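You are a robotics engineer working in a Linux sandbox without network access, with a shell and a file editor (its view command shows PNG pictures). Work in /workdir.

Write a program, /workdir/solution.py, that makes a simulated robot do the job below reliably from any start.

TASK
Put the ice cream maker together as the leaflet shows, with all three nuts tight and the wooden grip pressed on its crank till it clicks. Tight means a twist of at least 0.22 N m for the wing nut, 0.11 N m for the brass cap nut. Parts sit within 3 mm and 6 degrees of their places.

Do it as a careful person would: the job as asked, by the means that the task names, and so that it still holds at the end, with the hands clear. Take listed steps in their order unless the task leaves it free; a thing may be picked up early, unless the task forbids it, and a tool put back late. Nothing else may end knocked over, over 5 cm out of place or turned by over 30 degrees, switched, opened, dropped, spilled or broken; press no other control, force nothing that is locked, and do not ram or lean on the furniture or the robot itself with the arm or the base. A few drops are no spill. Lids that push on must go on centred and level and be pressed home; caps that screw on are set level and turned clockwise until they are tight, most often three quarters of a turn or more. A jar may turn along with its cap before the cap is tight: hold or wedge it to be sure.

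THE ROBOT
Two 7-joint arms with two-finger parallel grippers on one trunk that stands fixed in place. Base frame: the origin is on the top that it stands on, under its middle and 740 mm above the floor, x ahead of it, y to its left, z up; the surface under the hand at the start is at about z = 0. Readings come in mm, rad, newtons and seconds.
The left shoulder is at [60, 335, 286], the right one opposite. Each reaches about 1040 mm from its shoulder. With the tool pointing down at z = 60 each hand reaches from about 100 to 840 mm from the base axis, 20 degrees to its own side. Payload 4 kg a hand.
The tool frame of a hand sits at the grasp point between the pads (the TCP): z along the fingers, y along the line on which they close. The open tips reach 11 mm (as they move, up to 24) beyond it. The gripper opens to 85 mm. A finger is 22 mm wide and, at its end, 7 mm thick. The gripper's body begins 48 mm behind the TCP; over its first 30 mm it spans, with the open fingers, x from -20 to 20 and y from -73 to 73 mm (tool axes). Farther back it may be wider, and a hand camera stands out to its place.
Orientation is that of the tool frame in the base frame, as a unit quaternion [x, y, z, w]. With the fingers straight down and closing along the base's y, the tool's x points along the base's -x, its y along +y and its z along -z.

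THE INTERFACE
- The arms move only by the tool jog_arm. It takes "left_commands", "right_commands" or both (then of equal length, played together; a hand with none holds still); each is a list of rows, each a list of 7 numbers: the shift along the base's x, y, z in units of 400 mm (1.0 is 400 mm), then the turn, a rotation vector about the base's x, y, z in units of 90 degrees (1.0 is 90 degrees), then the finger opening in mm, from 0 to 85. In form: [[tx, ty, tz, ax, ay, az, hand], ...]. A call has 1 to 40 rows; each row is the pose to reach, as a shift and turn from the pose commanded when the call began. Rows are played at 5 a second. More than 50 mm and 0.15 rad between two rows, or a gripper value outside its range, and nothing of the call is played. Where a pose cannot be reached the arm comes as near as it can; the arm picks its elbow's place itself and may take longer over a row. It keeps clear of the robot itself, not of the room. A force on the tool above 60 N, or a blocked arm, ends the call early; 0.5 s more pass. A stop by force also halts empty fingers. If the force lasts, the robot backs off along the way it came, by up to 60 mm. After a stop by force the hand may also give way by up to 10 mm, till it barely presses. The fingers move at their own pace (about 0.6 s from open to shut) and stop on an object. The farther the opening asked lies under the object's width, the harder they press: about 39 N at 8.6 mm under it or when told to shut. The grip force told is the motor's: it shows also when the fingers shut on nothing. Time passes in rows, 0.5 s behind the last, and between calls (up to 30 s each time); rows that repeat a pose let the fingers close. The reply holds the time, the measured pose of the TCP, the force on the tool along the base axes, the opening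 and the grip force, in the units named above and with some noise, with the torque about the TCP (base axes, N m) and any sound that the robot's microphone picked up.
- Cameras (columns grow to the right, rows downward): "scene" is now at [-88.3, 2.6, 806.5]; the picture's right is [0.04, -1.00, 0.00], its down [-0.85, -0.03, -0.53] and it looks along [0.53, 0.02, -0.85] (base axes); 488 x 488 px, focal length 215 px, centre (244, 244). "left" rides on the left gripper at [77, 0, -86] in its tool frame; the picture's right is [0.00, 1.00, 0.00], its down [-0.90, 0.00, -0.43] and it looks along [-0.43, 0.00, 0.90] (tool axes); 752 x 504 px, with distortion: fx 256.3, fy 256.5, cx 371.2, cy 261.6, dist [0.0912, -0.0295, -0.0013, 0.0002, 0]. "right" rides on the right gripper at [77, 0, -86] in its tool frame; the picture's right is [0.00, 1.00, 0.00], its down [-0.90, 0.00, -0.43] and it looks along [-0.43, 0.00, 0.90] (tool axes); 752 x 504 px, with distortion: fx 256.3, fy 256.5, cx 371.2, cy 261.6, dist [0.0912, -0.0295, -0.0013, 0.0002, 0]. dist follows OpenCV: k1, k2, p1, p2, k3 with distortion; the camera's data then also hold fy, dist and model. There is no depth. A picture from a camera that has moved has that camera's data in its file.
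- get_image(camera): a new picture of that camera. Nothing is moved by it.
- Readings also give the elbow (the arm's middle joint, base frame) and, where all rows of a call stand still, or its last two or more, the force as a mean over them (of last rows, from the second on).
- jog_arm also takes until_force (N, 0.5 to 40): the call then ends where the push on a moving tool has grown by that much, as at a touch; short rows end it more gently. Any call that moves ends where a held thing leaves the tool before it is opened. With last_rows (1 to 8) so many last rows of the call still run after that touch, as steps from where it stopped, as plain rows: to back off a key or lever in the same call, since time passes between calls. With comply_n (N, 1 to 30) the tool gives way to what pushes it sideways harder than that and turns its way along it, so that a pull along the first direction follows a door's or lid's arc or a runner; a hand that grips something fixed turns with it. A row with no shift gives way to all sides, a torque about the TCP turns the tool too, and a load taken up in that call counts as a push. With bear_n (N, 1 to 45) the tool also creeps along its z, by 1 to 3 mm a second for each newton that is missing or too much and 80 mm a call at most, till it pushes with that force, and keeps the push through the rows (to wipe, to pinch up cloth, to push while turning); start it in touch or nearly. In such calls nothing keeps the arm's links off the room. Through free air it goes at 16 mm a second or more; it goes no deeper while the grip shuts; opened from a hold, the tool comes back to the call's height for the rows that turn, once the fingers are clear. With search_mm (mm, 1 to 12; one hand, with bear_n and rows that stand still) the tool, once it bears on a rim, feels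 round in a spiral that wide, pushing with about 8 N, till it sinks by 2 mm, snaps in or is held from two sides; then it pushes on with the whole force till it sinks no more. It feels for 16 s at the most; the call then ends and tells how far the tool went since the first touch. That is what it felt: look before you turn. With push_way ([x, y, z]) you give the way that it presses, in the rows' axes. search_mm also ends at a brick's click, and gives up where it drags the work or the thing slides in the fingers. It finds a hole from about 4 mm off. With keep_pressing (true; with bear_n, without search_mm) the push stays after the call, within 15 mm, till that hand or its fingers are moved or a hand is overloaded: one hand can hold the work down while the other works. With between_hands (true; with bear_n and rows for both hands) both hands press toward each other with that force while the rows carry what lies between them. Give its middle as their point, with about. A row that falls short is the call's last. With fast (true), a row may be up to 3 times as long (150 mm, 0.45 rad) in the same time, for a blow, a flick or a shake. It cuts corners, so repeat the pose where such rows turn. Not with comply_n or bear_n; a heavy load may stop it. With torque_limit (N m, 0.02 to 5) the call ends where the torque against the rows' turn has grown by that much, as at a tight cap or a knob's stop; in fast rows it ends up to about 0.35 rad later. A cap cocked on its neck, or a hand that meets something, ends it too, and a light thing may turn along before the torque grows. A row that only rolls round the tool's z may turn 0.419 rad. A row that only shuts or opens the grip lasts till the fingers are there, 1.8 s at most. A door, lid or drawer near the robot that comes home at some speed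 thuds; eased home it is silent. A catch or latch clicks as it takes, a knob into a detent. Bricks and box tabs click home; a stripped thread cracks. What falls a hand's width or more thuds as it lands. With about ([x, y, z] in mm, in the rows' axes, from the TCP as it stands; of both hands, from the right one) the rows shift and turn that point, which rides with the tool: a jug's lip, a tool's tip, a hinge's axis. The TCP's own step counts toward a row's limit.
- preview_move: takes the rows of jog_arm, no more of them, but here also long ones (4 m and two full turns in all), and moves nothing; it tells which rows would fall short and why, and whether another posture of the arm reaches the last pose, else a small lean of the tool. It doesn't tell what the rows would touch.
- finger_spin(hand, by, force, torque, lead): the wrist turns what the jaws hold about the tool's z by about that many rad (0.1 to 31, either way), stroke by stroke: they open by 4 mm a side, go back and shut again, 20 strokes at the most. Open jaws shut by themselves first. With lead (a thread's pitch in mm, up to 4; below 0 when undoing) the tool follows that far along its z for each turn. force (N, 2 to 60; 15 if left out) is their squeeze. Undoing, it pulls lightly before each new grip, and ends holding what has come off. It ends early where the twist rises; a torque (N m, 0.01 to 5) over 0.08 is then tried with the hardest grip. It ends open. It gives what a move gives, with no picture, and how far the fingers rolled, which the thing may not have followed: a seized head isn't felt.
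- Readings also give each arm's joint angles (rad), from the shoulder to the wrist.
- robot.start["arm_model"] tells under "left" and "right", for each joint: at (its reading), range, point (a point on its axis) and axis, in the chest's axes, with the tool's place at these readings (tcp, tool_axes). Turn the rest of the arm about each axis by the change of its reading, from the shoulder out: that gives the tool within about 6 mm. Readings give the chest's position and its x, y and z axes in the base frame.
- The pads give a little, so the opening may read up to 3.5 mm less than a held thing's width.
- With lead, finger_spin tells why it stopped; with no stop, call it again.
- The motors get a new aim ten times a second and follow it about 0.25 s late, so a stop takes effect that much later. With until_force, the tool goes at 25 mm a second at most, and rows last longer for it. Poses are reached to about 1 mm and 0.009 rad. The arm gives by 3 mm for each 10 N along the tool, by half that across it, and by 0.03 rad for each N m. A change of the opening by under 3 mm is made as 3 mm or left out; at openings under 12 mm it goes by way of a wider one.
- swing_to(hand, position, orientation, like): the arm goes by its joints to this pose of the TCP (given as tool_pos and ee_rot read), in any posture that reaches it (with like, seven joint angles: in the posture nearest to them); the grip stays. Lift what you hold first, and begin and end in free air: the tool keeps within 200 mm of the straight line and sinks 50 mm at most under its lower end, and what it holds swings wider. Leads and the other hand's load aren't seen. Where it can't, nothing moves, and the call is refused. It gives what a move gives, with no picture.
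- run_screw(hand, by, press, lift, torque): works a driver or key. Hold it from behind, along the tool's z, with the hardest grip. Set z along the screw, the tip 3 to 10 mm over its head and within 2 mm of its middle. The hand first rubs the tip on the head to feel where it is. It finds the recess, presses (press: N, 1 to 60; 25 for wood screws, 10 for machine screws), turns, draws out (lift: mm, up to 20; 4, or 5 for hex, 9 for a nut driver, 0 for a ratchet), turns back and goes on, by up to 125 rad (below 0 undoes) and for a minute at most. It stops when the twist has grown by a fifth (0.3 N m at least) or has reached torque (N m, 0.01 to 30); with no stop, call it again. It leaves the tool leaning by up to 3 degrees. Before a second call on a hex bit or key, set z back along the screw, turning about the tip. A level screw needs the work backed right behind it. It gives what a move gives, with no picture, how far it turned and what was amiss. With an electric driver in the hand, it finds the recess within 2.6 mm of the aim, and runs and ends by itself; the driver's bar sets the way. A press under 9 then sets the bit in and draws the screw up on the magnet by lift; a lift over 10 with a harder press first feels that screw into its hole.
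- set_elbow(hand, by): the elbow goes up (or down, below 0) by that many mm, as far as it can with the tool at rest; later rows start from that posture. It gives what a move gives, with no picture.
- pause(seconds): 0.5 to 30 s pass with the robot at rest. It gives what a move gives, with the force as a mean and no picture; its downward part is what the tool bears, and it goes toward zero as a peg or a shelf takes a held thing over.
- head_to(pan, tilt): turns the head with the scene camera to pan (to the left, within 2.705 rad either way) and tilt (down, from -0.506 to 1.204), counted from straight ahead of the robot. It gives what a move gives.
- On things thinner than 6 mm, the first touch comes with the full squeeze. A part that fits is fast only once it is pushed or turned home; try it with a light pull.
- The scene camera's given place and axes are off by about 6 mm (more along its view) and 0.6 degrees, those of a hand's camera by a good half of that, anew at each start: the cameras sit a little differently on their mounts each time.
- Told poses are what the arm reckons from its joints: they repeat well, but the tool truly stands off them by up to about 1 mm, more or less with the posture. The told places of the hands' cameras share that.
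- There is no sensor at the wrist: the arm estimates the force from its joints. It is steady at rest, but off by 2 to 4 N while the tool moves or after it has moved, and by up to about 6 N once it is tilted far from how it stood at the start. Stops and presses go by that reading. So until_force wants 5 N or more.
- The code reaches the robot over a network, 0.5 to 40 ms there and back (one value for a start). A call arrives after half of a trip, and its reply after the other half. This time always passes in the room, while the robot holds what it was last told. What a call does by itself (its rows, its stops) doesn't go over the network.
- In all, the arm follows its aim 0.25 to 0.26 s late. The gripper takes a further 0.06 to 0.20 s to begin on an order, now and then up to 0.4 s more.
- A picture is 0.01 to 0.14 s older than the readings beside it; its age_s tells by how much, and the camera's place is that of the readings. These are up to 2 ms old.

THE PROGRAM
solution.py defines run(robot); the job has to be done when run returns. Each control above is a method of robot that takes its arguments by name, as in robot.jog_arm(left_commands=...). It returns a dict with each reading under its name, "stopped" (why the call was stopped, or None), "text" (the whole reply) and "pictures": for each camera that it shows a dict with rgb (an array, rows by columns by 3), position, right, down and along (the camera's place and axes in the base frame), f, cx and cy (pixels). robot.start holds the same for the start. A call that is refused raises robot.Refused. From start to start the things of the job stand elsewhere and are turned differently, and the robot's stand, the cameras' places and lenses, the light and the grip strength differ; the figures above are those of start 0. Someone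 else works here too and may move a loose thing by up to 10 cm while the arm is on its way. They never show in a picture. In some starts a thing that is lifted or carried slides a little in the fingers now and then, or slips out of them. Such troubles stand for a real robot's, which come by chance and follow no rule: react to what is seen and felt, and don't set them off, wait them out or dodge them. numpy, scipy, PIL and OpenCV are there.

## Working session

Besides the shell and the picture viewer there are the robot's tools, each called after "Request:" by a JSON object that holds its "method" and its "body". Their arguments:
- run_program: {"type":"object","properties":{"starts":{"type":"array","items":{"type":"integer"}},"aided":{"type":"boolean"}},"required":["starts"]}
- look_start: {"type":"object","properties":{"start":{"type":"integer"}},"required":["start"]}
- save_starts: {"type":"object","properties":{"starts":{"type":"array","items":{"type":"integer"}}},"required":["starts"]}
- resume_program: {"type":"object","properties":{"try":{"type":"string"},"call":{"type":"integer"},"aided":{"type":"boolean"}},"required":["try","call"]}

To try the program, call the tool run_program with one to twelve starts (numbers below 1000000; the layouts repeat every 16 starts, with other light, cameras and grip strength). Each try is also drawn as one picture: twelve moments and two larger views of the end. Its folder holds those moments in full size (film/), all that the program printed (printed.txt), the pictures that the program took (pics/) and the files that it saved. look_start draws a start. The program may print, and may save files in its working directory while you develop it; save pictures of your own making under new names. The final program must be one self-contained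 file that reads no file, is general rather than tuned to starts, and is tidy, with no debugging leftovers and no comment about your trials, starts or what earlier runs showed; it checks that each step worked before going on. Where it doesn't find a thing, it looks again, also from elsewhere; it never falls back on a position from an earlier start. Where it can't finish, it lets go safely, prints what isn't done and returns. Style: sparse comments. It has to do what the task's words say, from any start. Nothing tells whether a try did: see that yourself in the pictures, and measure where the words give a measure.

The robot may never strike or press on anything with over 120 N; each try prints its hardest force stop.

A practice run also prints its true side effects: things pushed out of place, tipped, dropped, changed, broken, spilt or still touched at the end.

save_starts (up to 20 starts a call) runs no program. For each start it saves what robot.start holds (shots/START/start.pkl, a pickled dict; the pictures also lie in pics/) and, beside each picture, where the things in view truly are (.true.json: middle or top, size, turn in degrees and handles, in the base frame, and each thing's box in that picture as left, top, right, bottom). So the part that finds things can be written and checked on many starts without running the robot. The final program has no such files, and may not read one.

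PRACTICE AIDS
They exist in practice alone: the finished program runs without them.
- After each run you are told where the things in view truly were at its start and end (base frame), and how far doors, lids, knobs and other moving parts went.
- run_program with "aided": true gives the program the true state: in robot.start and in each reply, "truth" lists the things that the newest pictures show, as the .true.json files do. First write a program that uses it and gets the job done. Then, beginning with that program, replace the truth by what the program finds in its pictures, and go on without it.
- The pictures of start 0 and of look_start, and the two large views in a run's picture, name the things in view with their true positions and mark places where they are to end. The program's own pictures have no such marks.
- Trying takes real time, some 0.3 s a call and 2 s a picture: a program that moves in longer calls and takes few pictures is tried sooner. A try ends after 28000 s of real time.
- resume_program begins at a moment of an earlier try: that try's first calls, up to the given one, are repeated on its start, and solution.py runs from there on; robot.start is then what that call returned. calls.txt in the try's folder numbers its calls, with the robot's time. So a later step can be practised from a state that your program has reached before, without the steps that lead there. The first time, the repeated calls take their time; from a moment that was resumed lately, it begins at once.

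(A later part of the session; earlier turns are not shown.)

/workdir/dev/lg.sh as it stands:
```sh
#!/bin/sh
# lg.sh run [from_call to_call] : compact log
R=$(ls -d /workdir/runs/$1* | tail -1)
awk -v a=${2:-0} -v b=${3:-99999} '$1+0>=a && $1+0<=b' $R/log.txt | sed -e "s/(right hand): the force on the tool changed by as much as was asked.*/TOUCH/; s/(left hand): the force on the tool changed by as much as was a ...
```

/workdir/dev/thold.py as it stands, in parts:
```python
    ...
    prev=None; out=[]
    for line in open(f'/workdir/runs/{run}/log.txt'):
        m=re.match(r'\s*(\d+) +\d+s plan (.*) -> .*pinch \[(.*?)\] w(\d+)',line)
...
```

```bash
cd /workdir && cat src/j_carry.py src/i_plan.py
```

```text
# ---------------------------------------------------------------- taking and carrying parts

def fit_in_fingers(shape, T, view, pinch, place, variance, swing):
    """Fits a held thing, which can slide, swing and roll between the pads; gives support and pose.

    The pinch is expected at place in the tool frame, with that variance.
    """
    hold = inverse(view.tool) @ T
    ways, scale = axes(EY, hold[:3, 2] + 1e-3 * EZ), np.linalg.inv(np.linalg.cholesky(variance))

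    def prior(U):
        H = inverse(view.tool) @ U
        return np.r_[scale @ (apply(H, pinch.point) - place),
                     rotvec_of(H @ inverse(hold)) @ ways / [swing / 2, 0.02, swing]]

    T = refine(shape, T, [view], prior)
    return support(shape, T, [view]), T


class Carrier(Planner):
    """Takes parts, checks how they sit in the fingers, and puts them down."""

    def pick(self, thing, plan, views):
        """Takes the thing and lifts it; tells whether it is in the fingers."""
        kind, hand, grasp, pinch = thing.kind, plan.hand, plan.grasp, plan.pinch
        way = self.access(hand, thing, thing.T, grasp, pinch.width)
        hand.other.park()
        hand.jaws(way.opening)
        hand.travel(way.behind)
        for _ in range(3):
            hand.jaws(way.opening)
            view, others = hand.look(), self.occluders(thing)
            self.notice(view, thing)
            if support(kind.shape, pinpoint(kind, thing.T, [view], others), [view], others) < PLAIN:
                views = self.study(thing, [*views, view])
            if not views:
                return False
            thing.T = pinpoint(kind, thing.T, [view], others)
            way = self.access(hand, thing, thing.T, grasp, pinch.width)
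            far, angle = gap(back(way.tool, STAND_OFF), hand.tool) if way else (np.inf, 0)
            if far > 30 or angle > 0.3:
                return False
            if far < 7 and way.opening == hand.opening:
                break
            hand.move(back(way.tool, STAND_OFF))
        hand.move(back(way.tool, 25), within=1.5)
        hand.release_opening = way.opening
        touched = not self.close_in(hand, thing, view) or hand.line(thing.T @ grasp, step=3, rest=2, until_force=8)
        if not touched:
            hand.jaws(0)
        if touched or not pinch.width - 4.5 < max(hand.width, 0.1) < pinch.width + 3 or hand.width < 1:
            self.let_go(hand)
            return False
        hold = inverse(hand.tool) @ thing.T
        across = hold[:3, :3] @ pinch.way
        hold = turned(hold, np.cross(across, EY * np.sign(across[1])), apply(hold, pinch.point))
        hand.held, hand.hold, hand.pinch = thing, shifted(hold, -apply(hold, pinch.point) * EY), pinch
        thing.T = None
        self.lift(hand, way.lift)
        self.check_hold(hand)
        return True

    def lift(self, hand, way):
        """Raises the held part; near the table's edge it is first carried inwards, low down."""
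        depths = -(self.table[:, :2] @ hand.part[:2, 3] + self.table[:, 2])
        inward = np.r_[np.minimum(depths - 130, 0) @ self.table[:, :2], 0]
        low, obstacles = shifted(hand.tool, 0.45 * way), [*self.obstacles(), hand.other.as_obstacle()]
        for share in (1, 0.7, 0.4) if norm(inward) > 20 else ():
            T = shifted(hand.tool, way + share * inward)
            q = hand.arm.follow(hand.q, T)
            if q is not None and hand.line_clear(low, T, obstacles, 10) and hand.links_clear(q, obstacles):
                hand.line(low, step=12)
                return hand.line(T, step=15)
        return hand.line(shifted(hand.tool, way), step=12)

    def close_in(self, hand, thing, before):
        """A last look at a small thing, for far out the arm's own reckoning of height is a little off."""
        kind, T, others = thing.kind, thing.T, self.occluders(thing)
        if kind.radius > 60:
            return True
        view = hand.look()
        free = refine(kind.shape, T, [before, view], near(T, np.array([5, 5, 2]), np.array([0.004, 0.004, 0.1])), others)
        thing.T = pinpoint(kind, free if free[2, 3] < T[2, 3] else T, [view], others)
        return support(kind.shape, thing.T, [view], others) > 0.7 * support(kind.shape, T, [before], others)

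    def let_go(self, hand):
        if hand.held is not None:
            hand.held.T, hand.held = hand.part, None
        hand.withdraw(hand.release_opening)

    def feel_hold(self, hand):
        if hand.width < max(1, hand.pinch.width - 8):
            name, hand.held = hand.held.kind.name, None
            raise Trouble(f"the {name} slipped out of the fingers")

    def check_hold(self, hand):
        """Measures how the part sits in the fingers; gives the picture."""
        view = hand.look()
        kind, pinch = hand.held.kind, hand.pinch
        self.feel_hold(hand)
        T, place = view.tool @ hand.hold, apply(hand.hold, pinch.point)
        firm, steady = np.diag([1.0, 0.25, 0.02]), min(kind.radius / 1000, 0.05)
        shifts = grid(np.arange(-10, 10.1), [0], np.arange(-8, 14.1)) @ view.tool[:3, :3].T
        angles = np.arange(-0.7, 0.7, np.clip(3 / kind.radius, 2 * DEG, 4 * DEG))
        fits = []
        for roll in (0, 0.15, -0.15, 0.3, -0.3) if kind.folds else (0,):
            starts = [turned(T @ upright(0, roll), angle * view.tool[:3, 1], apply(T, pinch.point)) for angle in angles]
            slid = sorted((slide(kind.shape, start, [view], shifts) for start in starts), key=lambda item: -item[0])
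            for _, start in slid[:4]:
                there = apply(inverse(view.tool) @ start, pinch.point)
                fits.append(fit_in_fingers(kind.shape, start, view, pinch, there, np.diag([16, 0.25, 16]), 0.4))
            score, free = max(fits, key=lambda item: item[0])
            if score > 0.82:
                break
        # A shift along the line of sight hardly shows: likeliest is none, then a slide down or out of the fingers.
        downward = view.tool[2, :3] * [1, 0, 1]
        sliding = firm / 3 + 16 * (np.outer(downward, downward) + np.outer(EZ, EZ))
        unturned = shifted(T, apply(free, pinch.point) - apply(T, pinch.point))
        for start, variance, bonus in ((T, firm, 0.09), (unturned, sliding, 0.05), (free, sliding, 0.02)):
            score, fit = fit_in_fingers(kind.shape, start, view, pinch, place, variance, steady)
            if start is not T or norm(apply(fit, pinch.point) - apply(T, pinch.point)) < 1.4:
                fits.append((score + bonus, fit))
        slides = np.array([apply(inverse(view.tool) @ fit, pinch.point) for _, fit in fits]) - place
        doubts = 0.003 * norm(slides) + 0.012 * np.maximum(-slides[:, 2] - 2, 0)
        score, fit = fits[np.argmax([score for score, _ in fits] - doubts)]
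        hand.hold, hand.sure = inverse(view.tool) @ kind.twin(fit, T), score > 0.67
        return view

    def bring(self, hand, goals, rise=None):
        """Carries the held thing to above the handiest of the goals; gives that goal."""
        grasp = inverse(hand.hold)
        costs = awkwardness(hand, hand.held.kind, goals, grasp[None], np.array([hand.pinch.width]))[:, 0]
        costs = np.minimum(costs, 30) + (rise is None) * np.arange(len(goals)) ** 0.2
        best = (np.inf, None, None)
        for j in np.argsort(costs):
            if costs[j] >= best[0]:
                break
            way = self.access(hand, hand.held, goals[j], grasp, hand.pinch.width, rise)
            if way and costs[j] + way.cost < best[0]:
                best = (costs[j] + way.cost, goals[j], way)
        if best[1] is None:
            raise Trouble(f"no way to bring the {hand.held.kind.name} there")
        hand.release_opening = best[2].opening
        hand.travel(best[2].above)
        return best[1]

    def set_down(self, hand, goals):
        def clearing(goal):
            """The goal, raised where the finger tips would stand out below the part."""
            X, radius = carried(hand_balls(round(hand.pinch.width)), goal @ inverse(hand.hold))
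            return up(goal, np.clip(hand.held.kind.lowest(goal) + 0.05 - np.min(X[..., 2] - radius), 0, 15))

        goal = self.bring(hand, np.array([clearing(goal) for goal in goals]))
        self.check_hold(hand)
        tool = goal @ inverse(hand.hold)
        hand.move(up(tool, 45))
        if not hand.line(up(tool, 10), step=5, until_force=8):
            hand.line(up(tool, -0.8), step=1.5, rest=2, until_force=6)
        self.let_go(hand)

    def make_room(self, thing, moved):
        """Pushes the thing into the open, or else carries off a neighbour that has not been moved yet."""
        push = self.push_plan(thing)
        if push:
            hand, posture, start, end = push
            hand.other.park()
            hand.jaws(0)
            hand.travel(posture)
            hand.move(back(start, 25), within=1.5)
            if not hand.line(start, step=3, until_force=8):
                hand.line(end, step=4, until_force=10)
                thing.T = shifted(thing.T, (hand.tool - start)[:3, 3] * [0.85, 0.85, 0])
            hand.line(shifted(hand.tool, 5 * unit((start - end)[:3, 3])), step=5)
            hand.withdraw(0)
            return
        beside = [t for t in self.about(thing, *moved) if t.kind in SEATS and not t.built_in
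                  and norm(t.middle - thing.middle) < t.kind.radius + thing.kind.radius + 70]
        if not beside:
            raise Trouble(f"no way to take hold of the {thing.kind.name}")
        moved.append(min(beside, key=lambda t: norm(t.middle - thing.middle)))
        self.fetch(moved[-1], [thing, *moved])

    def fetch(self, thing, moved=None):
        """Gets the part into a hand, held so that it can go to its seat.

        When room is being made, moved lists the parts concerned, and this one only goes to a free spot.
        """
        aside, moved = moved is not None, moved or []
        for attempt in range(8):
            views = self.examine(thing)
            plan = self.plan(thing, 3 + 0.5 * attempt, aside)
            if plan is None:
                self.make_room(thing, moved)
                continue
            thing.failed_grasps.append((plan.hand, plan.grasp))
            if self.pick(thing, plan, views):
                if plan.goals is not None:
                    self.set_down(plan.hand, plan.goals)
                    thing.failed_grasps.pop()
                if plan.goals is None or aside:
                    return plan.hand
        raise Trouble(f"the {thing.kind.name} is not to be had")


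# ---------------------------------------------------------------- choosing grasps

BULGES = np.r_[np.concatenate(WRIST), box(-30, 30, -45, 45, -100, -58), box(-14, 14, -50, 50, -38, -22)]
BULGES = BULGES[ConvexHull(BULGES).vertices]


class Access(NamedTuple):
    """How a hand gets to a grasp: with open fingers from behind, with the thing from above."""
    cost: float
    tool: np.ndarray
    opening: float
    lift: np.ndarray
    behind: np.ndarray
    above: np.ndarray


class Plan(NamedTuple):
    """One carry: to the part's seat if goals is None, else to one of the goals on the table."""
    cost: float
    hand: Hand
    grasp: np.ndarray
    pinch: Pinch
    goals: object


def awkwardness(hand, kind, poses, grasps, widths):
    """A quick estimate of the cost of each grasp (columns) with the thing at each pose (rows)."""
    R = poses[:, :3, :3].transpose(0, 2, 1)
    places, pointing = grasps[:, :3, 3] @ R + poses[:, None, :3, 3], grasps[:, :3, 2] @ R
    upward = np.einsum("pi,gij->pgj", poses[:, 2, :3], grasps[:, :3, :3])
    tips = (places[..., 2] + tip_reach(widths) * upward[..., 2] - 11 * np.abs(upward[..., 0])
            - (widths / 2 + 7.5) * np.abs(upward[..., 1]))
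    possible = (upward[..., 2] < 0.05) & (np.abs(upward[..., 1]) < 0.6) & (tips > kind.lowest(poses)[:, None] + 0.85)
    upward, places, pointing = upward[possible], places[possible], pointing[possible]
    lowest = places[:, 2] + (upward @ BULGES.T).min(1)
    cost = np.full(possible.shape, np.inf)
    cost[possible] = np.where(lowest > 7, hand.arm.strain(places, pointing), np.inf) + (
        (np.arccos(np.clip(-upward[:, 2], -1, 1)) / 0.9) ** 2 + (upward[:, 1] / 0.3) ** 2
        + np.maximum(20 - lowest, 0) / 8)
    return cost


def ranked(costs, count):
    """The indices of the lowest finite costs."""
    order = np.argsort(costs, None)[:count]
    return zip(*np.unravel_index(order[np.isfinite(costs.flat[order])], costs.shape))


class Planner(Cell):
    """Chooses how to take a part and where to put it down on the way."""

    def access(self, hand, thing, T, grasp, width, rise=None):
        """The way to the grasp with the thing at T: lying about, or in its seat if rise is given."""
        kind, tool = thing.kind, T @ grasp
        obstacles = self.obstacles(thing)
        if not is_clear(*carried(hand_balls(round(width)), tool), obstacles):
            return None
        way = [back(tool, share * STAND_OFF) for share in (0, 0.15, 0.4, 0.7, 1)]
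        loose, cost = self.obstacles(thing, *self.boards), np.inf
        for play, handicap in ((20, 0.0), (12, 0.7), (7, 3.0)):
            balls = carried(hand_balls(round(width + play)), way)
            if handicap < cost and is_clear(*balls, obstacles + [(kind.bulk, T)] * (hand.held is not thing)):
                for margin, price in ((2, 1.6), (7, 0.6)):
                    sunk = [(board.kind.shape, up(board.T, -margin)) for board in self.boards if board.T is not None]
                    handicap += price * (not is_clear(*balls, loose + sunk, margin))
                if handicap < cost:
                    cost, opening = handicap, round(width + play)
        if np.isinf(cost):
            return None
        lift = (rise or 50) * EZ
        if rise is None:
            load = np.r_[hand_balls(round(width)), kind.balls_at(inverse(grasp))]
            for aside in (0 * EZ, *ring(20, 0, 8), None):
                if aside is None:
                    cost += 5
                elif is_clear(*carried(load, [shifted(tool, k * (lift + aside)) for k in (0.3, 0.6, 1)]), loose):
                    lift = lift + aside
                    break
        found = hand.posture_for(tool, obstacles, ([way[-1]], [shifted(tool, lift)]))
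        if found is None:
            return None
        return Access(cost + 0.5 * hand.arm.cost(np.array(found)).max(), tool, opening, lift, *found[1:])

    def spot_costs(self, thing, X):
        """How far these places fall short of being level, roomy and within easy reach."""
        floors, reach = self.floors(X), min(thing.kind.radius, 60) + 12
        room = depth_within(self.table, X) - thing.kind.radius
        cost = np.where(room > 40, 2 * np.maximum(1 - room / 140, 0) ** 2, np.inf)
        cost += np.min([((norm(X - hand.arm.shoulder) - 580) / 200) ** 2 for hand in self.hands], 0)
        for aside in ring(0.7 * reach + 8, 0, 12):
            cost[self.floors(X + aside) != floors] = np.inf
        for shape, T in self.obstacles(thing):
            skin = apply(T, np.concatenate(shape.skins))
            skin = skin[skin[:, 2] > (9.5 if shape.solids[0] is SLAB else 0)]
            room = cKDTree(skin[:, :2]).query(X[:, :2])[0] - reach
            cost += np.where(room > 10, 3 * np.maximum(1 - room / (50 + min(skin[:, 2].max(), 150)), 0) ** 2, np.inf)
        return cost

    def free_spots(self, thing, count=5):
        """Good places for the thing, as points on the table or on a board, with their costs."""
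        X = grid(np.arange(200.0, 720, 15), np.arange(-420.0, 520, 15), [0])
        X[:, 2] = self.floors(X)
        cost, spots = self.spot_costs(thing, X), []
        while len(spots) < count and np.isfinite(cost.min()):
            spots.append((X[cost.argmin()], cost.min()))
            cost[norm(X - spots[-1][0]) < 90] = np.inf
        return spots

    def stopovers(self, thing, T, share=1.0, more=()):
        """Poses to let go of the thing in, those it then comes to rest in, and their costs.

        Upright ones come first, then ones lying about like T. The hand turns it only that share of the way.
        """
        kind, now = thing.kind, T[2, :3]
        lying = [rest for rest in sum(kind.rests, []) if abs(rest[2]) < 0.1]
        side = kind.nearest(lying, now) if lying else now
        turns = [(side, EZ)] * (kind is not dasher_kind)
        if lying and (now[2] < 0.9 or abs(kind.rests[0][0][2]) < 0.1):
            turns.append((now, side))
        spots, balls = self.free_spots(thing), kind.balls_at(np.eye(4), 10)
        for start, end in turns + [(way, way) for way in more]:
            found = []
            for (spot, cost), yaw in itertools.product(spots, np.arange(24) * 15 * DEG):
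                poses = [shifted(kind.resting(way, yaw, spot[2]), spot * [1, 1, 0])
                         for way in (unit(start + share * (end - start)), end)]
                if is_clear(*carried(balls, up(poses[1], 13)), self.obstacles(thing)):
                    found.append((*poses, cost))
            if found:
                yield [np.array(column) for column in zip(*found)]

    def within_grasp(self, thing, T):
        grasps, pinches = thing.kind.grasps
        widths = np.array([pinch.width for pinch in pinches])
        costs = np.array([awkwardness(hand, thing.kind, T[None], grasps, widths)[0] for hand in self.hands])
        return any(self.access(self.hands[h], thing, T, grasps[k], widths[k]) for h, k in ranked(costs, 8))

    def push_plan(self, thing):
        """How shut fingers can push the thing into the open: hand, posture to come from, start and end."""
        kind, obstacles, fingers = thing.kind, self.obstacles(thing), hand_balls(0)
        shifts = np.concatenate([ring(length, 0, 16) for length in (40, 70, 110, 170)])
        costs = self.spot_costs(thing, thing.middle + shifts) + norm(shifts) / 50
        for k, in ranked(costs, 64):
            costs[k] += 8 * (not self.within_grasp(thing, shifted(thing.T, shifts[k])))
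        for shift in (shifts[k] for k, in ranked(costs, 64)):
            if not is_clear(*carried(kind.balls_at(up(thing.T, 1), -1), along_line(np.eye(4), pose(shift), 8)), obstacles):
                continue
            for lean, yaw, height in itertools.product((0, 20, -20, 40, -40), (2, 6, 0, 4, 1, 3, 5, 7), (2, 10.5)):
                T = tool_down(thing.middle, heading(shift) + yaw * np.pi / 4, lean * DEG)
                T = shifted(T, -tip_reach(0) * T[:3, 2] * [1, 1, 0])
                T = up(T, max(kind.lowest(thing.T), 0) + height - np.min(apply(T, fingers[:, :3])[:, 2] - fingers[:, 3]))
                starts = (shifted(T, -unit(shift) * far) for far in np.arange(0, kind.radius + 30, 4))
                start = next((U for U in starts if is_clear(*carried(fingers, U), [(kind.bulk, thing.T)], 4)), T)
                end, behind = shifted(start, shift + 5 * unit(shift)), back(start, STAND_OFF)
                way = [*along_line(start, behind, 15), *along_line(start, end, 10)]
                if start is T or not is_clear(*carried(fingers + [0, 0, 0, 1], [start, *way]), obstacles):
                    continue
                for hand in sorted(self.hands, key=lambda hand: norm(thing.middle - hand.arm.shoulder)):
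                    found = hand.posture_for(start, obstacles, ([behind], [end, back(end, STAND_OFF)]))
                    if found:
                        return hand, found[1], start, end
        return None

    def seats(self, thing):
        """The poses in the machine that are open to the part."""
        poses = self.pail.T @ SEATS[thing.kind].places
        for other in self.about(thing):
            if other.kind is thing.kind and other.built_in:
                poses = poses[norm(poses[:, :3, 3] - other.T[:3, 3]) > 50]
        return poses

    def plan(self, thing, regrasp_cost, aside=False):
        """The first carry of the cheapest way from where the thing lies to its seat, or None.

        With aside it is one that ends on the table. What cannot be turned right over is tipped and let fall.
        """
        if thing.kind.folds == 0 and abs(thing.T[2, 2]) < 0.98:
            thing.T = thing.T @ upright(0, heading(thing.T[2, :3]) - np.pi / 2)
        shares = (1, 0.67, 0.4) if thing.T[2, 2] < 0.5 else (1,)
        return next(filter(None, (self.cheapest(thing, regrasp_cost, aside, share) for share in shares)), None)

    def cheapest(self, thing, regrasp_cost, aside, share):
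        seat, (grasps, pinches) = SEATS[thing.kind], thing.kind.grasps
        own, widths = np.array([(pinch.cost, pinch.width) for pinch in pinches]).T
        allowed = np.array([seat.allows(grasp, pinch) for grasp, pinch in zip(grasps, pinches)])

        def estimate(poses):
            return np.array([awkwardness(hand, thing.kind, poses, grasps, widths) for hand in self.hands])

        # By hand, goal and grasp: the cost from setting the thing down there on, and from taking it up there on.
        goals = rests = self.seats(thing)
        onward, seats = estimate(goals) + np.where(allowed, 0, np.inf), len(goals)
        again = np.zeros_like(onward)
        for poses, ends, costs in self.stopovers(thing, thing.T, share):
            there = estimate(poses)
            taken = (there if share == 1 else estimate(ends)) + own + onward.min(1, keepdims=True)
            rest = taken.min((0, 2)) + 0.5 * costs + regrasp_cost
            onward, again = np.hstack([onward, there + rest[:, None]]), np.hstack([again, taken])
            goals, rests = np.r_[goals, poses], np.r_[rests, ends]
        onward[:, :seats * aside] = np.inf

        @functools.cache
        def retaking(j):
            """What taking it up again at this goal costs beyond the estimate."""
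            for h, k in ranked(again[:, j], 8):
                way = self.access(self.hands[h], thing, rests[j], grasps[k], widths[k])
                if way:
                    return way.cost + again[h, j, k] - again[:, j].min()
            return np.inf

        first = estimate(thing.T[None])[:, 0] + own
        for hand, grasp in thing.failed_grasps:
            first[self.hands.index(hand)] += 1.2 * (np.sum(grasps[:, :3, :3] * grasp[:3, :3], (1, 2)) > 2.85)
        best = Plan(np.inf, None, None, None, None)
        for h, k in ranked(first + onward.min(1), 500):
            if first[h, k] + onward[h, :, k].min() + 0.6 > best.cost:
                break
            hand = self.hands[h]
            pick = self.access(hand, thing, thing.T, grasps[k], widths[k])
            order = [j for j, in ranked(onward[h, :, k], 40)] if pick else []
            for j in order:
                cost = first[h, k] + pick.cost + onward[h, j, k]
                if cost + 0.3 > best.cost:
                    break
                put = self.access(hand, thing, goals[j], grasps[k], widths[k], seat.rise if j < seats else None)
                cost += np.inf if put is None else put.cost + (0 if j < seats else retaking(j))
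                if cost < best.cost:
                    spots = None if j < seats else goals[[j, *[i for i in order if i >= seats]]]
                    best = Plan(cost, hand, grasps[k], pinches[k], spots)
        return best if best.hand else None
```

```bash
cd /workdir && W=230 sh dev/lg.sh 061_start212 578 850 | head -120
```

```text
578 1369s locate crank -> True [ 263.4 -100.7 204. ] z[ 0.047 -0.052 0.998] yaw -47.6 sup 0.79 like 0.74 
578 1369s STATE s7 call 578
578 1369s ===== 8 tightening the cap nut
584 1380s study cap nut -> [1] [562.5 -73.9 8. ] yaw -0.4 like 0.81 (1.6s)
587 1387s study cap nut -> [2] [562.3 -73.6 8. ] z[ 0. -0.001 1. ] yaw -0.4 like 0.81 0.88 (2.6s)
587 1387s plan cap nut -> [5] right cost 0.1 lean 0/0 pinch [ 0. 0. 10.] w24 at [ 0. 0. 18.] final 
594 1398s close_in cap nut -> True low 0.0 
595 1401s jog_arm r uf8 [561.3, -72.4, 35.7] F [-0.2, 1.1, 2.3] Mz 0.12 w 44.9 
597 1404s jog_arm r {} [561.2, -72.6, 86.5] F [1.9, 0.2, 1.9] Mz 0.08 w 0.0 row 6 (right hand): the held thing left the tool; the commanded pose is now the measured one 
599 1404s check_hold TROUBLE the cap nut slipped out of the fingers
599 1404s pick TROUBLE the cap nut slipped out of the fingers
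599 1404s !!!!! TROUBLE the cap nut slipped out of the fingers
599 1404s free -> None 
599 1404s free -> None 
603 1420s study pail -> [1] [ 261.3 -100. 0.1] z[-0.001 0.001 1. ] yaw -138.5 like 0.91 
606 1427s study pail -> [2] [ 261.4 -100.5 0.1] z[-0.001 0.001 1. ] yaw -138.4 like 0.91 0.88 
606 1427s locate frame -> True [262.7 -99.9 181.7] z[0.003 0.005 1. ] yaw -138.7 sup 0.88 like 0.85 
606 1427s find_pail -> None [262.7 -99.9 0. ] yaw -138.7 
621 1464s SWING [0.77, -0.024, -0.297, 1.808, 0.131, 1.466, -2.244] [1.08, -0.03, 0.0, 1.82, 0.14, 1.47, -2.26] [220. 120. 335.]
629 1491s survey -> [7] (8.3s)
632 1506s study cap nut -> [1] [540.5 -68.6 0. ] yaw -2.2 like 0.87 (1.6s)
635 1514s study cap nut -> [2] [545.8 -76.7 11.9] z[-0.579 0.815 0. ] yaw 35.4 like 0.81 0.68 (2.6s)
635 1514s plan cap nut -> [5] right cost 7.7 lean 30/0 pinch [0. 0. 9.] w24 at [-3.5 0. 22. ] [ 575. -195. 8.] yaw 30.0 
644 1530s close_in cap nut -> True low -0.6 
645 1533s jog_arm r uf8 [533.2, -58.3, 28.7] F [2.3, -0.2, 2.9] Mz -0.1 w 44.5 
649 1536s check_hold -> . cap nut pinch at [-2.6 -0. 24.3] axis [ 0.602 -0. -0.798] w 24.1 sup 0.92 
649 1536s pick cap nut -> True 
653 1549s check_hold -> . cap nut pinch at [-2.6 -0. 24.3] axis [ 0.602 0.001 -0.798] w 24.1 sup 0.89 
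655 1553s jog_arm r uf8 [568.7, -183.3, 48.2] F [1.0, -0.5, 2.9] Mz -0.05 w 24.1 
656 1555s jog_arm r uf6 [569.2, -184.6, 38.2] F [2.6, 0.1, 7.4] Mz -0.22 w 24.1 
662 1564s study cap nut -> [1] [ 573.2 -193.5 8. ] yaw 29.6 like 0.73 (1.9s)
665 1574s study cap nut -> [2] [ 573.6 -194.2 8. ] yaw 29.6 like 0.76 0.87 (3.1s)
665 1574s plan cap nut -> [5] right cost 0.1 lean 0/0 pinch [ 0. 0. 10.] w24 at [ 0. 0. 18.] final 
672 1584s close_in cap nut -> True low 0.0 
673 1587s jog_arm r uf8 [573.7, -194.8, 36.5] F [0.3, -0.3, 2.4] Mz 0.06 w 44.5 
677 1591s check_hold -> . cap nut pinch at [ 0.9 -0. 18.6] axis [-0.003 -0.001 -1. ] w 24.1 sup 0.87 
677 1591s pick cap nut -> True 
677 1591s SWING [0.44, 0.511, -0.003, 1.588, 0.003, 1.033, 0.801] [0.85, -0.01, 0.0, 1.78, 0.0, 1.37, 1.44] [ 261. -101. 336.]
678 1593s swing_to r {} [493.7, -123.6, 185.2] F [-0.3, 1.0, 3.1] Mz -0.09 w 0.0 stopped (right hand): the held thing left the tool; the commanded pose is now the measured one {'heard': 'thud'}
678 1593s !!!!! TROUBLE the right arm did not get there (stopped (right hand): the held thing left the tool; the commanded pose is now the measured one)
678 1593s free -> None 
681 1596s check_hold TROUBLE the cap nut slipped out of the fingers
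681 1596s free TROUBLE the cap nut slipped out of the fingers
681 1596s free -> None 
685 1603s study pail -> [1] [261.6 -99.9 0.1] z[-0.001 0.001 1. ] yaw -138.5 like 0.91 
688 1611s study pail -> [2] [ 261.6 -100.3 0.1] z[-0.001 -0. 1. ] yaw -138.5 like 0.91 0.89 
688 1611s locate frame -> True [ 262.4 -100.1 181.7] z[0.004 0.005 1. ] yaw -138.8 sup 0.88 like 0.86 
688 1611s find_pail -> None [ 262.4 -100.1 0. ] yaw -138.8 
711 1659s survey -> [7] (9.6s)
714 1675s study cap nut -> [1] [ 510.6 -135.8 8. ] yaw -1.2 like 0.80 (1.8s)
717 1683s study cap nut -> [2] [ 510.3 -135.6 8. ] yaw -1.2 like 0.81 0.77 (3.0s)
717 1683s plan cap nut -> [5] right cost 0.1 lean 0/-0 pinch [ 0. 0. 10.] w24 at [ 0. 0. 18.] final 
727 1699s close_in cap nut -> True low 0.0 
728 1702s jog_arm r uf8 [511.3, -136.0, 36.6] F [0.3, 0.3, 3.4] Mz 0.2 w 43.9 
732 1706s check_hold -> . cap nut pinch at [ 1. -0. 18.7] axis [ 0.004 -0.001 -1. ] w 24.1 sup 0.88 
732 1706s pick cap nut -> True 
738 1716s check_hold -> . cap nut pinch at [ 1. -0.1 18.7] axis [ 0.01 -0.001 -1. ] w 24.1 sup 0.84 
738 1716s locate frame -> True [260.8 -99.3 181.8] z[0.004 0.006 1. ] yaw -138.8 sup 0.89 like 0.87 
738 1716s find_pail -> None [260.8 -99.3 0. ] yaw -138.8 
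738 1716s pin_top -> . [261.8 -99.3 226.5] from [1. 0. 0.] eye [ 0.5 -0.5 141.7] 
740 1721s jog_arm r {'until_force': 10} [263.6, -99.3, 261.2] F [0.6, 2.3, 1.6] Mz 0.1 w 24.1 
743 1726s jog_arm r uf7 [263.8, -98.1, 250.9] F [-0.2, -0.5, 3.3] Mz 0.08 w 24.1 row 15 TOUCH
743 1726s feed -> [261.8 -99.3 222. ] yaw 116.2 held at [262.9 -98.4 222.2] z[-0.006 0.001 1. ] yaw 116.0 
747 1730s locate cap nut -> True [261.9 -98.4 222. ] yaw 116.0 sup 0.88 like 0.79 
747 1730s bracing -> [3] right [-15. 75.] 
752 1741s locate cap nut -> True [262.4 -98. 222. ] yaw 116.0 sup 0.87 like 0.78 
754 1745s jog_arm l uf8 [262.5, -98.3, 250.3] F [0.1, -1.4, 0.0] Mz 0.01 w 46.2 
759 1758s locate crank -> True [263.2 -96.3 204. ] z[ 0.045 -0.054 0.998] yaw -50.3 sup 0.74 like 0.70 
759 1758s locate_crank -> True 
761 1762s jog_arm r uf8 [308.5, -162.5, 234.0] F [-0.4, -4.7, 1.5] Mz -0.22 w 29.9 
765 1824s finger_spin l  [261.4, -100.2, 249.5] F [-0.2, 0.2, 0.0] Mz 0.04 w 36.0 [ 0.7 0.5 -0.7 1.5 0.3 1.3 1.3] {rolled: 12.566, 'strokes': 6}
767 1884s finger_spin l  [263.0, -99.4, 247.4] F [0.6, -1.3, -1.7] Mz -0.04 w 36.4 [ 0.7 0.5 -0.7 1.5 0.3 1.2 1.3] {rolled: 12.566, 'strokes': 6}
769 1944s finger_spin l  [262.6, -99.6, 246.0] F [0.9, -1.6, -1.1] Mz -0.09 w 36.4 [ 0.7 0.5 -0.7 1.5 0.4 1.2 1.2] {rolled: 12.566, 'strokes': 6}
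771 1969s finger_spin l  [262.9, -99.7, 243.9] F [0.9, 0.5, -1.2] Mz 0.1 w 35.7 [ 0.8 0.5 -0.5 1.5 0.2 1.2 0.4] TWIST {rolled: 2.112, 'strokes': 4}
771 1969s screw cap nut -> None 
774 1984s finger_spin l  [262.7, -97.3, 243.6] F [1.3, -1.9, -1.0] Mz 0.01 w 35.7 [ 0.8 0.5 -0.5 1.5 0.3 1.2 0.7] TWIST {rolled: 0.035, 'strokes': 2}
776 1996s finger_spin l  [263.8, -96.9, 243.6] F [1.1, 0.9, -0.6] Mz 0.07 w 35.7 [ 0.8 0.5 -0.6 1.5 0.3 1.2 0.8] TWIST {rolled: 0.035, 'strokes': 2}
776 1996s screw cap nut -> None 
782 2004s locate cap nut -> True [ 262.4 -100.2 216. ] yaw -8.9 sup 0.87 like 0.78 
782 2004s STATE s8 call 782
782 2004s ===== 9 pressing the grip on
789 2021s study grip -> [1] [489.7 -68. 10. ] z[-0.023 0.996 0.088] yaw -178.6 like 0.86 
793 2030s study grip -> [2] [489.1 -67.7 10. ] z[-0.021 0.996 0.088] yaw -178.7 like 0.87 0.71 (2.3s)
793 2030s plan grip -> [5] left cost 4.6 lean 40/-0 pinch [ 0. 0. 38.] w26 at [ 0. 0. 17.3] [ 575. -180. 8.] yaw 15.0 (1.7s)
802 2056s close_in grip -> True low 0.0 
803 2059s jog_arm l uf8 [487.3, -18.1, 26.2] F [0.2, 0.1, 1.2] Mz 0.0 w 45.6 
807 2062s check_hold -> . grip pinch at [ 0.2 -0. 16.7] axis [-0.708 0.006 -0.707] w 25.8 sup 0.90 
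807 2062s pick grip -> True 
808 2064s SWING [0.627, 0.848, 0.211, 1.318, -1.042, 0.883, -1.454] [0.63, 0.79, 0.12, 1.5, -1.27, 0.6, -1.39] [ 572. -169. 158.]
809 2075s swing_to l {} [567.2, -153.0, 152.2] F [0.8, -1.2, -1.3] Mz -0.1 w 0.0 stopped (left hand): the held thing left the tool; the commanded pose is now the measured one {'heard': 'thud'}
809 2075s !!!!! TROUBLE the left arm did not get there (stopped (left hand): the held thing left the tool; the commanded pose is now the measured one)
810 2077s jog_arm l {} [567.0, -153.3, 167.5] F [2.3, -1.0, -0.5] Mz -0.36 w 0.0 {'heard': 'thud'}
812 2078s check_hold TROUBLE the grip slipped out of the fingers
812 2078s free TROUBLE the grip slipped out of the fingers
812 2078s free -> None 
812 2078s free -> None 
816 2096s study pail -> [1] [ 262.4 -100.8 0.2] z[-0.001 0.002 1. ] yaw -138.5 like 0.90 
819 2102s study pail -> [2] [ 261.8 -100.1 0.2] z[-0.002 -0.001 1. ] yaw -138.6 like 0.90 0.87 
819 2102s locate frame -> True [262. -98.6 181.9] z[0.004 0.005 1. ] yaw -139.0 sup 0.89 like 0.83 
819 2102s find_pail -> None [262. -98.6 0. ] yaw -139.0 
843 2175s survey -> [7] (23.9s)
846 2205s study grip -> () [ 552.7 -385.9 4.7] z[0.724 0.69 0.003] yaw 133.6 like 0.48 (3.3s)
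```

```bash
cd /workdir && W=230 sh dev/lg.sh 061_start214 638 860 | head -120
```

```text
638 1524s locate crank -> True [380.2 -27.7 204. ] z[0.094 0.091 0.991] yaw 44.0 sup 0.91 like 0.83 
638 1524s STATE s7 call 638
638 1524s ===== 8 tightening the cap nut
644 1532s study cap nut -> [1] [ 747.3 -316.9 0. ] yaw 2.5 like 0.81 (1.6s)
648 1540s study cap nut -> [2] [ 747.8 -316.7 0. ] yaw 2.5 like 0.81 0.80 (2.8s)
648 1540s plan cap nut -> [5] right cost 0.5 lean 0/0 pinch [ 0. 0. 10.] w24 at [ 0. 0. 18.] final 
657 1551s close_in cap nut -> True low 0.0 
658 1554s jog_arm r uf8 [748.5, -315.7, 28.4] F [0.7, 0.0, 2.1] Mz 0.14 w 44.1 
662 1558s check_hold -> . cap nut pinch at [ 1.3 -0. 18.8] axis [ 0.009 0. -1. ] w 24.0 sup 0.86 
662 1558s pick cap nut -> True 
662 1558s SWING [0.185, 0.984, 0.126, 0.805, -0.124, 1.354, -1.587] [0.74, 0.31, 0.0, 1.39, -0.01, 1.44, 1.61] [382. -29. 336.]
663 1563s swing_to r {} [711.3, -230.2, 141.1] F [0.3, -0.1, 1.5] Mz -0.07 w 0.0 stopped (right hand): the held thing left the tool; the commanded pose is now the measured one 
663 1563s !!!!! TROUBLE the right arm did not get there (stopped (right hand): the held thing left the tool; the commanded pose is now the measured one)
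663 1563s free -> None 
666 1565s check_hold TROUBLE the cap nut slipped out of the fingers
666 1565s free TROUBLE the cap nut slipped out of the fingers
666 1565s free -> None 
670 1581s study pail -> [1] [381.1 -28.7 0. ] yaw -45.6 like 0.87 
673 1595s study pail -> [2] [381.2 -28.7 0.1] z[-0.001 0. 1. ] yaw -45.6 like 0.87 0.83 
673 1595s locate frame -> True [381.3 -28.4 181.3] z[ 0. -0.003 1. ] yaw -45.5 sup 0.88 like 0.82 
673 1595s find_pail -> None [381.3 -28.4 0. ] yaw -45.5 
688 1627s SWING [0.74, -0.024, -0.326, 1.81, 0.134, 1.463, -2.246] [1.08, -0.03, 0.0, 1.82, 0.14, 1.47, -2.26] [220. 120. 335.]
696 1654s survey -> [7] (9.1s)
700 1672s study cap nut -> [1] [ 744.1 -238.7 0. ] yaw 1.0 like 0.78 (1.8s)
704 1680s study cap nut -> [2] [ 744.3 -238.9 0. ] yaw 1.0 like 0.76 0.75 (3.0s)
704 1680s plan cap nut -> [5] right cost 1.1 lean 0/-0 pinch [ 0. 0. 10.] w24 at [ 0. 0. 18.] final 
711 1690s close_in cap nut -> True low 0.0 
712 1693s jog_arm r uf8 [745.0, -238.7, 27.7] F [1.4, 0.1, 0.7] Mz 0.01 w 44.1 
716 1697s check_hold -> . cap nut pinch at [ 0. 0. 17.8] axis [ 0.008 0.002 -1. ] w 23.7 sup 0.84 
716 1697s pick cap nut -> True 
722 1705s check_hold -> . cap nut pinch at [-0. 0.1 17.8] axis [ 0.013 -0.001 -1. ] w 23.7 sup 0.85 
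722 1705s locate frame -> True [380.3 -28. 181.4] z[ 0.001 -0.003 1. ] yaw -45.4 sup 0.88 like 0.86 
722 1705s find_pail -> None [380.3 -28. 0. ] yaw -45.4 
722 1705s pin_top -> . [381. -28. 226.5] from [0.8 0. 0. ] eye [ 0.3 -1.1 147.5] 
724 1709s jog_arm r {'until_force': 10} [381.8, -28.3, 260.1] F [0.3, -0.8, 2.0] Mz -0.05 w 23.7 
728 1716s jog_arm r uf7 [381.9, -27.9, 249.9] F [0.5, -0.2, 6.9] Mz -0.02 w 23.7 
728 1716s feed -> [381. -28. 222.] yaw 14.6 held at [381.7 -27.7 222.1] z[ 0.003 -0.002 1. ] yaw 14.9 
732 1720s locate cap nut -> True [381.6 -27.8 222. ] yaw 14.9 sup 0.89 like 0.80 
732 1720s bracing -> [3] left [30. 75.] 
736 1723s locate cap nut -> True [381.5 -27.9 222. ] yaw 14.9 sup 0.88 like 0.77 
740 1729s jog_arm r uf8 [381.5, -27.8, 249.7] F [0.3, 0.5, 1.3] Mz 0.05 w 44.7 
745 1744s locate crank -> True [379.9 -29.7 204. ] z[0.052 0.047 0.998] yaw 42.8 sup 0.75 like 0.67 
745 1744s locate_crank -> True 
749 1749s jog_arm l uf8 [432.3, 30.1, 233.4] F [-1.5, 0.7, 1.8] Mz 0.3 w 30.3 
753 1806s finger_spin r  [382.2, -27.9, 250.0] F [0.9, 1.2, 1.2] Mz 0.04 w 36.9 [ 1.2 0.4 0.7 1.6 -0.3 1.2 -1.3] {rolled: 12.566, 'strokes': 5}
755 1868s finger_spin r  [382.0, -27.4, 247.7] F [0.8, 1.4, 0.7] Mz -0.04 w 36.3 [ 1.2 0.4 0.7 1.6 -0.3 1.2 -1.3] {rolled: 12.566, 'strokes': 6}
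757 1929s finger_spin r  [382.5, -27.2, 245.9] F [0.3, -0.1, -0.1] Mz -0.05 w 35.7 [ 1.2 0.4 0.7 1.6 -0.3 1.2 -1.3] {rolled: 12.566, 'strokes': 6}
759 1958s finger_spin r  [381.4, -26.9, 243.3] F [-0.5, -0.2, 1.0] Mz 0.0 w 35.7 [ 1.2 0.4 0.6 1.6 -0.2 1.2 -0.5] TWIST {rolled: 2.286, 'strokes': 4}
759 1958s screw cap nut -> None 
762 1973s finger_spin r  [380.6, -27.5, 242.3] F [0.2, -1.0, 0.6] Mz -0.04 w 36.0 [ 1.2 0.4 0.6 1.6 -0.3 1.2 -0.7] TWIST {rolled: 0.052, 'strokes': 2}
764 1987s finger_spin r  [381.7, -27.2, 243.8] F [1.2, 0.3, 1.0] Mz -0.1 w 36.3 [ 1.3 0.4 0.7 1.6 -0.3 1.2 -1.2] TWIST {rolled: 0.401, 'strokes': 2}
766 1999s finger_spin r  [380.7, -27.9, 242.7] F [0.7, -0.1, 0.5] Mz -0.04 w 35.7 [ 1.3 0.4 0.8 1.6 -0.3 1.2 -1.4] TWIST {rolled: 0.035, 'strokes': 2}
766 1999s screw cap nut -> None 
772 2006s locate cap nut -> True [381.4 -26.4 216. ] yaw -144.0 sup 0.88 like 0.72 
772 2006s STATE s8 call 772
772 2006s ===== 9 pressing the grip on
779 2029s study grip -> [1] [613.6 120.2 19.3] z[ 0.098 -0.983 -0.156] yaw 5.8 like 0.84 
782 2036s study grip -> [2] [612.7 119.7 10. ] z[ 0.114 -0.99 0.087] yaw 6.5 like 0.84 0.80 (1.6s)
782 2036s plan grip -> [5] right cost 5.2 lean 40/-0 pinch [ 0. 0. 38.] w26 at [-0. 0. 17.3] [665. -75. 8.] yaw 165.0 (1.7s)
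790 2069s close_in grip -> True low -0.6 
791 2072s jog_arm r uf8 [617.8, 72.5, 25.6] F [0.0, 1.8, -0.7] Mz 0.05 w 45.6 
794 2076s jog_arm r {} [577.0, 30.8, 74.4] F [-1.0, 2.1, -2.2] Mz -0.09 w 0.0 row 6 (right hand): the held thing left the tool; the commanded pose is now the measured one 
796 2077s check_hold TROUBLE the grip slipped out of the fingers
796 2077s pick TROUBLE the grip slipped out of the fingers
796 2077s !!!!! TROUBLE the grip slipped out of the fingers
796 2077s free -> None 
796 2077s free -> None 
802 2094s study pail -> [1] [381.4 -28. 0. ] yaw -45.7 like 0.87 
805 2108s study pail -> [2] [381.5 -28. 0. ] yaw -45.7 like 0.87 0.84 
805 2108s locate frame -> True [381.2 -27.3 181.4] z[ 0. -0.003 1. ] yaw -45.7 sup 0.87 like 0.85 
805 2108s find_pail -> None [381.2 -27.3 0. ] yaw -45.7 
828 2161s survey -> [7] (9.7s)
832 2184s study grip -> [1] [489.1 -86.4 9.5] z[-0.284 0.908 0.309] yaw -162.5 like 0.62 
838 2212s study grip -> [2] [488.3 -84.9 10. ] z[-0.305 0.948 0.087] yaw -162.1 like 0.60 0.80 (1.9s)
838 2212s plan grip -> None BLOCKED (4.1s)
838 2212s push_plan grip -> None (3.0s)
838 2212s !!!!! TROUBLE no way to take hold of the grip
838 2212s free -> None 
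838 2212s free -> None 
842 2232s study pail -> [1] [381.3 -28.7 0.1] z[-0.001 -0.001 1. ] yaw -45.7 like 0.88 
845 2245s study pail -> [2] [381.3 -28.2 0. ] yaw -45.7 like 0.87 0.79 
845 2245s locate frame -> True [380.5 -26.7 181.7] z[ 0.001 -0.006 1. ] yaw -45.7 sup 0.87 like 0.85 
845 2245s find_pail -> None [380.5 -26.7 0. ] yaw -45.7 
849 2253s study grip -> [1] [488. -86.3 10. ] z[-0.29 0.953 0.087] yaw -163.1 like 0.82 (1.6s)
856 2282s study grip -> [2] [488.3 -85.7 10. ] z[-0.298 0.95 0.088] yaw -162.6 like 0.83 0.60 (2.1s)
856 2282s plan grip -> None BLOCKED (3.6s)
856 2282s push_plan grip -> None (3.2s)
856 2282s !!!!! TROUBLE no way to take hold of the grip
856 2282s free -> None 
858 2294s free -> None 
```

```bash
cd /workdir && for r in runs/05* runs/06*; do [ -f $r/log.txt ] && grep -H -E 'held thing left' $r/log.txt | grep -v '!!!!!' | sed -e 's/runs\///; s/\/log.txt//' | awk '{print $1,$2,$3,$4,$6,$7,$8}' | while read a b c d e f g; do n=${a#*:}; run=${a%:*}; what=$(awk -v n=$n '$1+0<=n && $3=="plan" {l=$0} END{print l}' runs/$run/log.txt | awk '{print $4,$5,$NF}'); echo "$run $n $c $e $f $g $what"; done; done 2>/dev/null | tail -40
```

```text
056_start104 428 swing_to [431.9, 140.9, 256.9] wing nut -105.0
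056_start104 622 jog_arm [662.6, -115.3, 80.3] crank -> final
056_start108 766 jog_arm [592.2, -186.4, 80.2] crank -> final
057_start113 385 jog_arm [771.6, -278.2, 45.9] wing nut 75.0
057_start113 458 jog_arm [805.3, -330.8, 47.1] wing nut 75.0
057_start113 536 jog_arm [816.4, -350.4, 47.9] wing nut 75.0
057_start113 613 jog_arm [836.9, -351.8, 53.5] wing nut 75.0
057_start113 709 jog_arm [876.4, -345.9, 46.2] wing nut 75.0
057_start123  248s {} [272.9, 205.7,   
057_start123 288 swing_to [705.8, -252.2, 116.9] wing nut 90.0
059_start134 1301 swing_to [734.8, -262.2, 135.2] cap nut 180.0
060_start196  160s {} [57.2, 144.3,   
060_start196 378 swing_to [501.1, -220.2, 143.0] wing nut 0.0
060_start196 599 jog_arm [397.7, 62.1, 76.8] wing nut -165.0
060_start196 651 jog_arm [442.9, 57.7, 71.7] wing nut -165.0
060_start201 562 jog_arm [684.6, -71.4, 84.4] crank -> final
060_start201 614 jog_arm [689.9, -75.1, 84.2] crank -> final
060_start201 898 jog_arm [664.6, -76.2, 114.2] grip -> final
061_start212 429 jog_arm 8} [500.4, -237.5, wing nut 0.0
061_start212 597 jog_arm [561.2, -72.6, 86.5] cap nut final
061_start212 678 swing_to [493.7, -123.6, 185.2] cap nut final
061_start212 809 swing_to [567.2, -153.0, 152.2] grip -> (1.7s)
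061_start213 259 jog_arm [218.4, 237.2, 74.4] wing nut 30.0
061_start213 644 jog_arm [503.1, 162.3, 50.6] cap nut final
061_start213 806 jog_arm [590.7, -330.6, 105.9] grip -> final
061_start214 663 swing_to [711.3, -230.2, 141.1] cap nut final
061_start214 794 jog_arm [577.0, 30.8, 74.4] grip -> (1.7s)
061_start223 325 jog_arm [200.9, 151.0, 80.3] wing nut final
```

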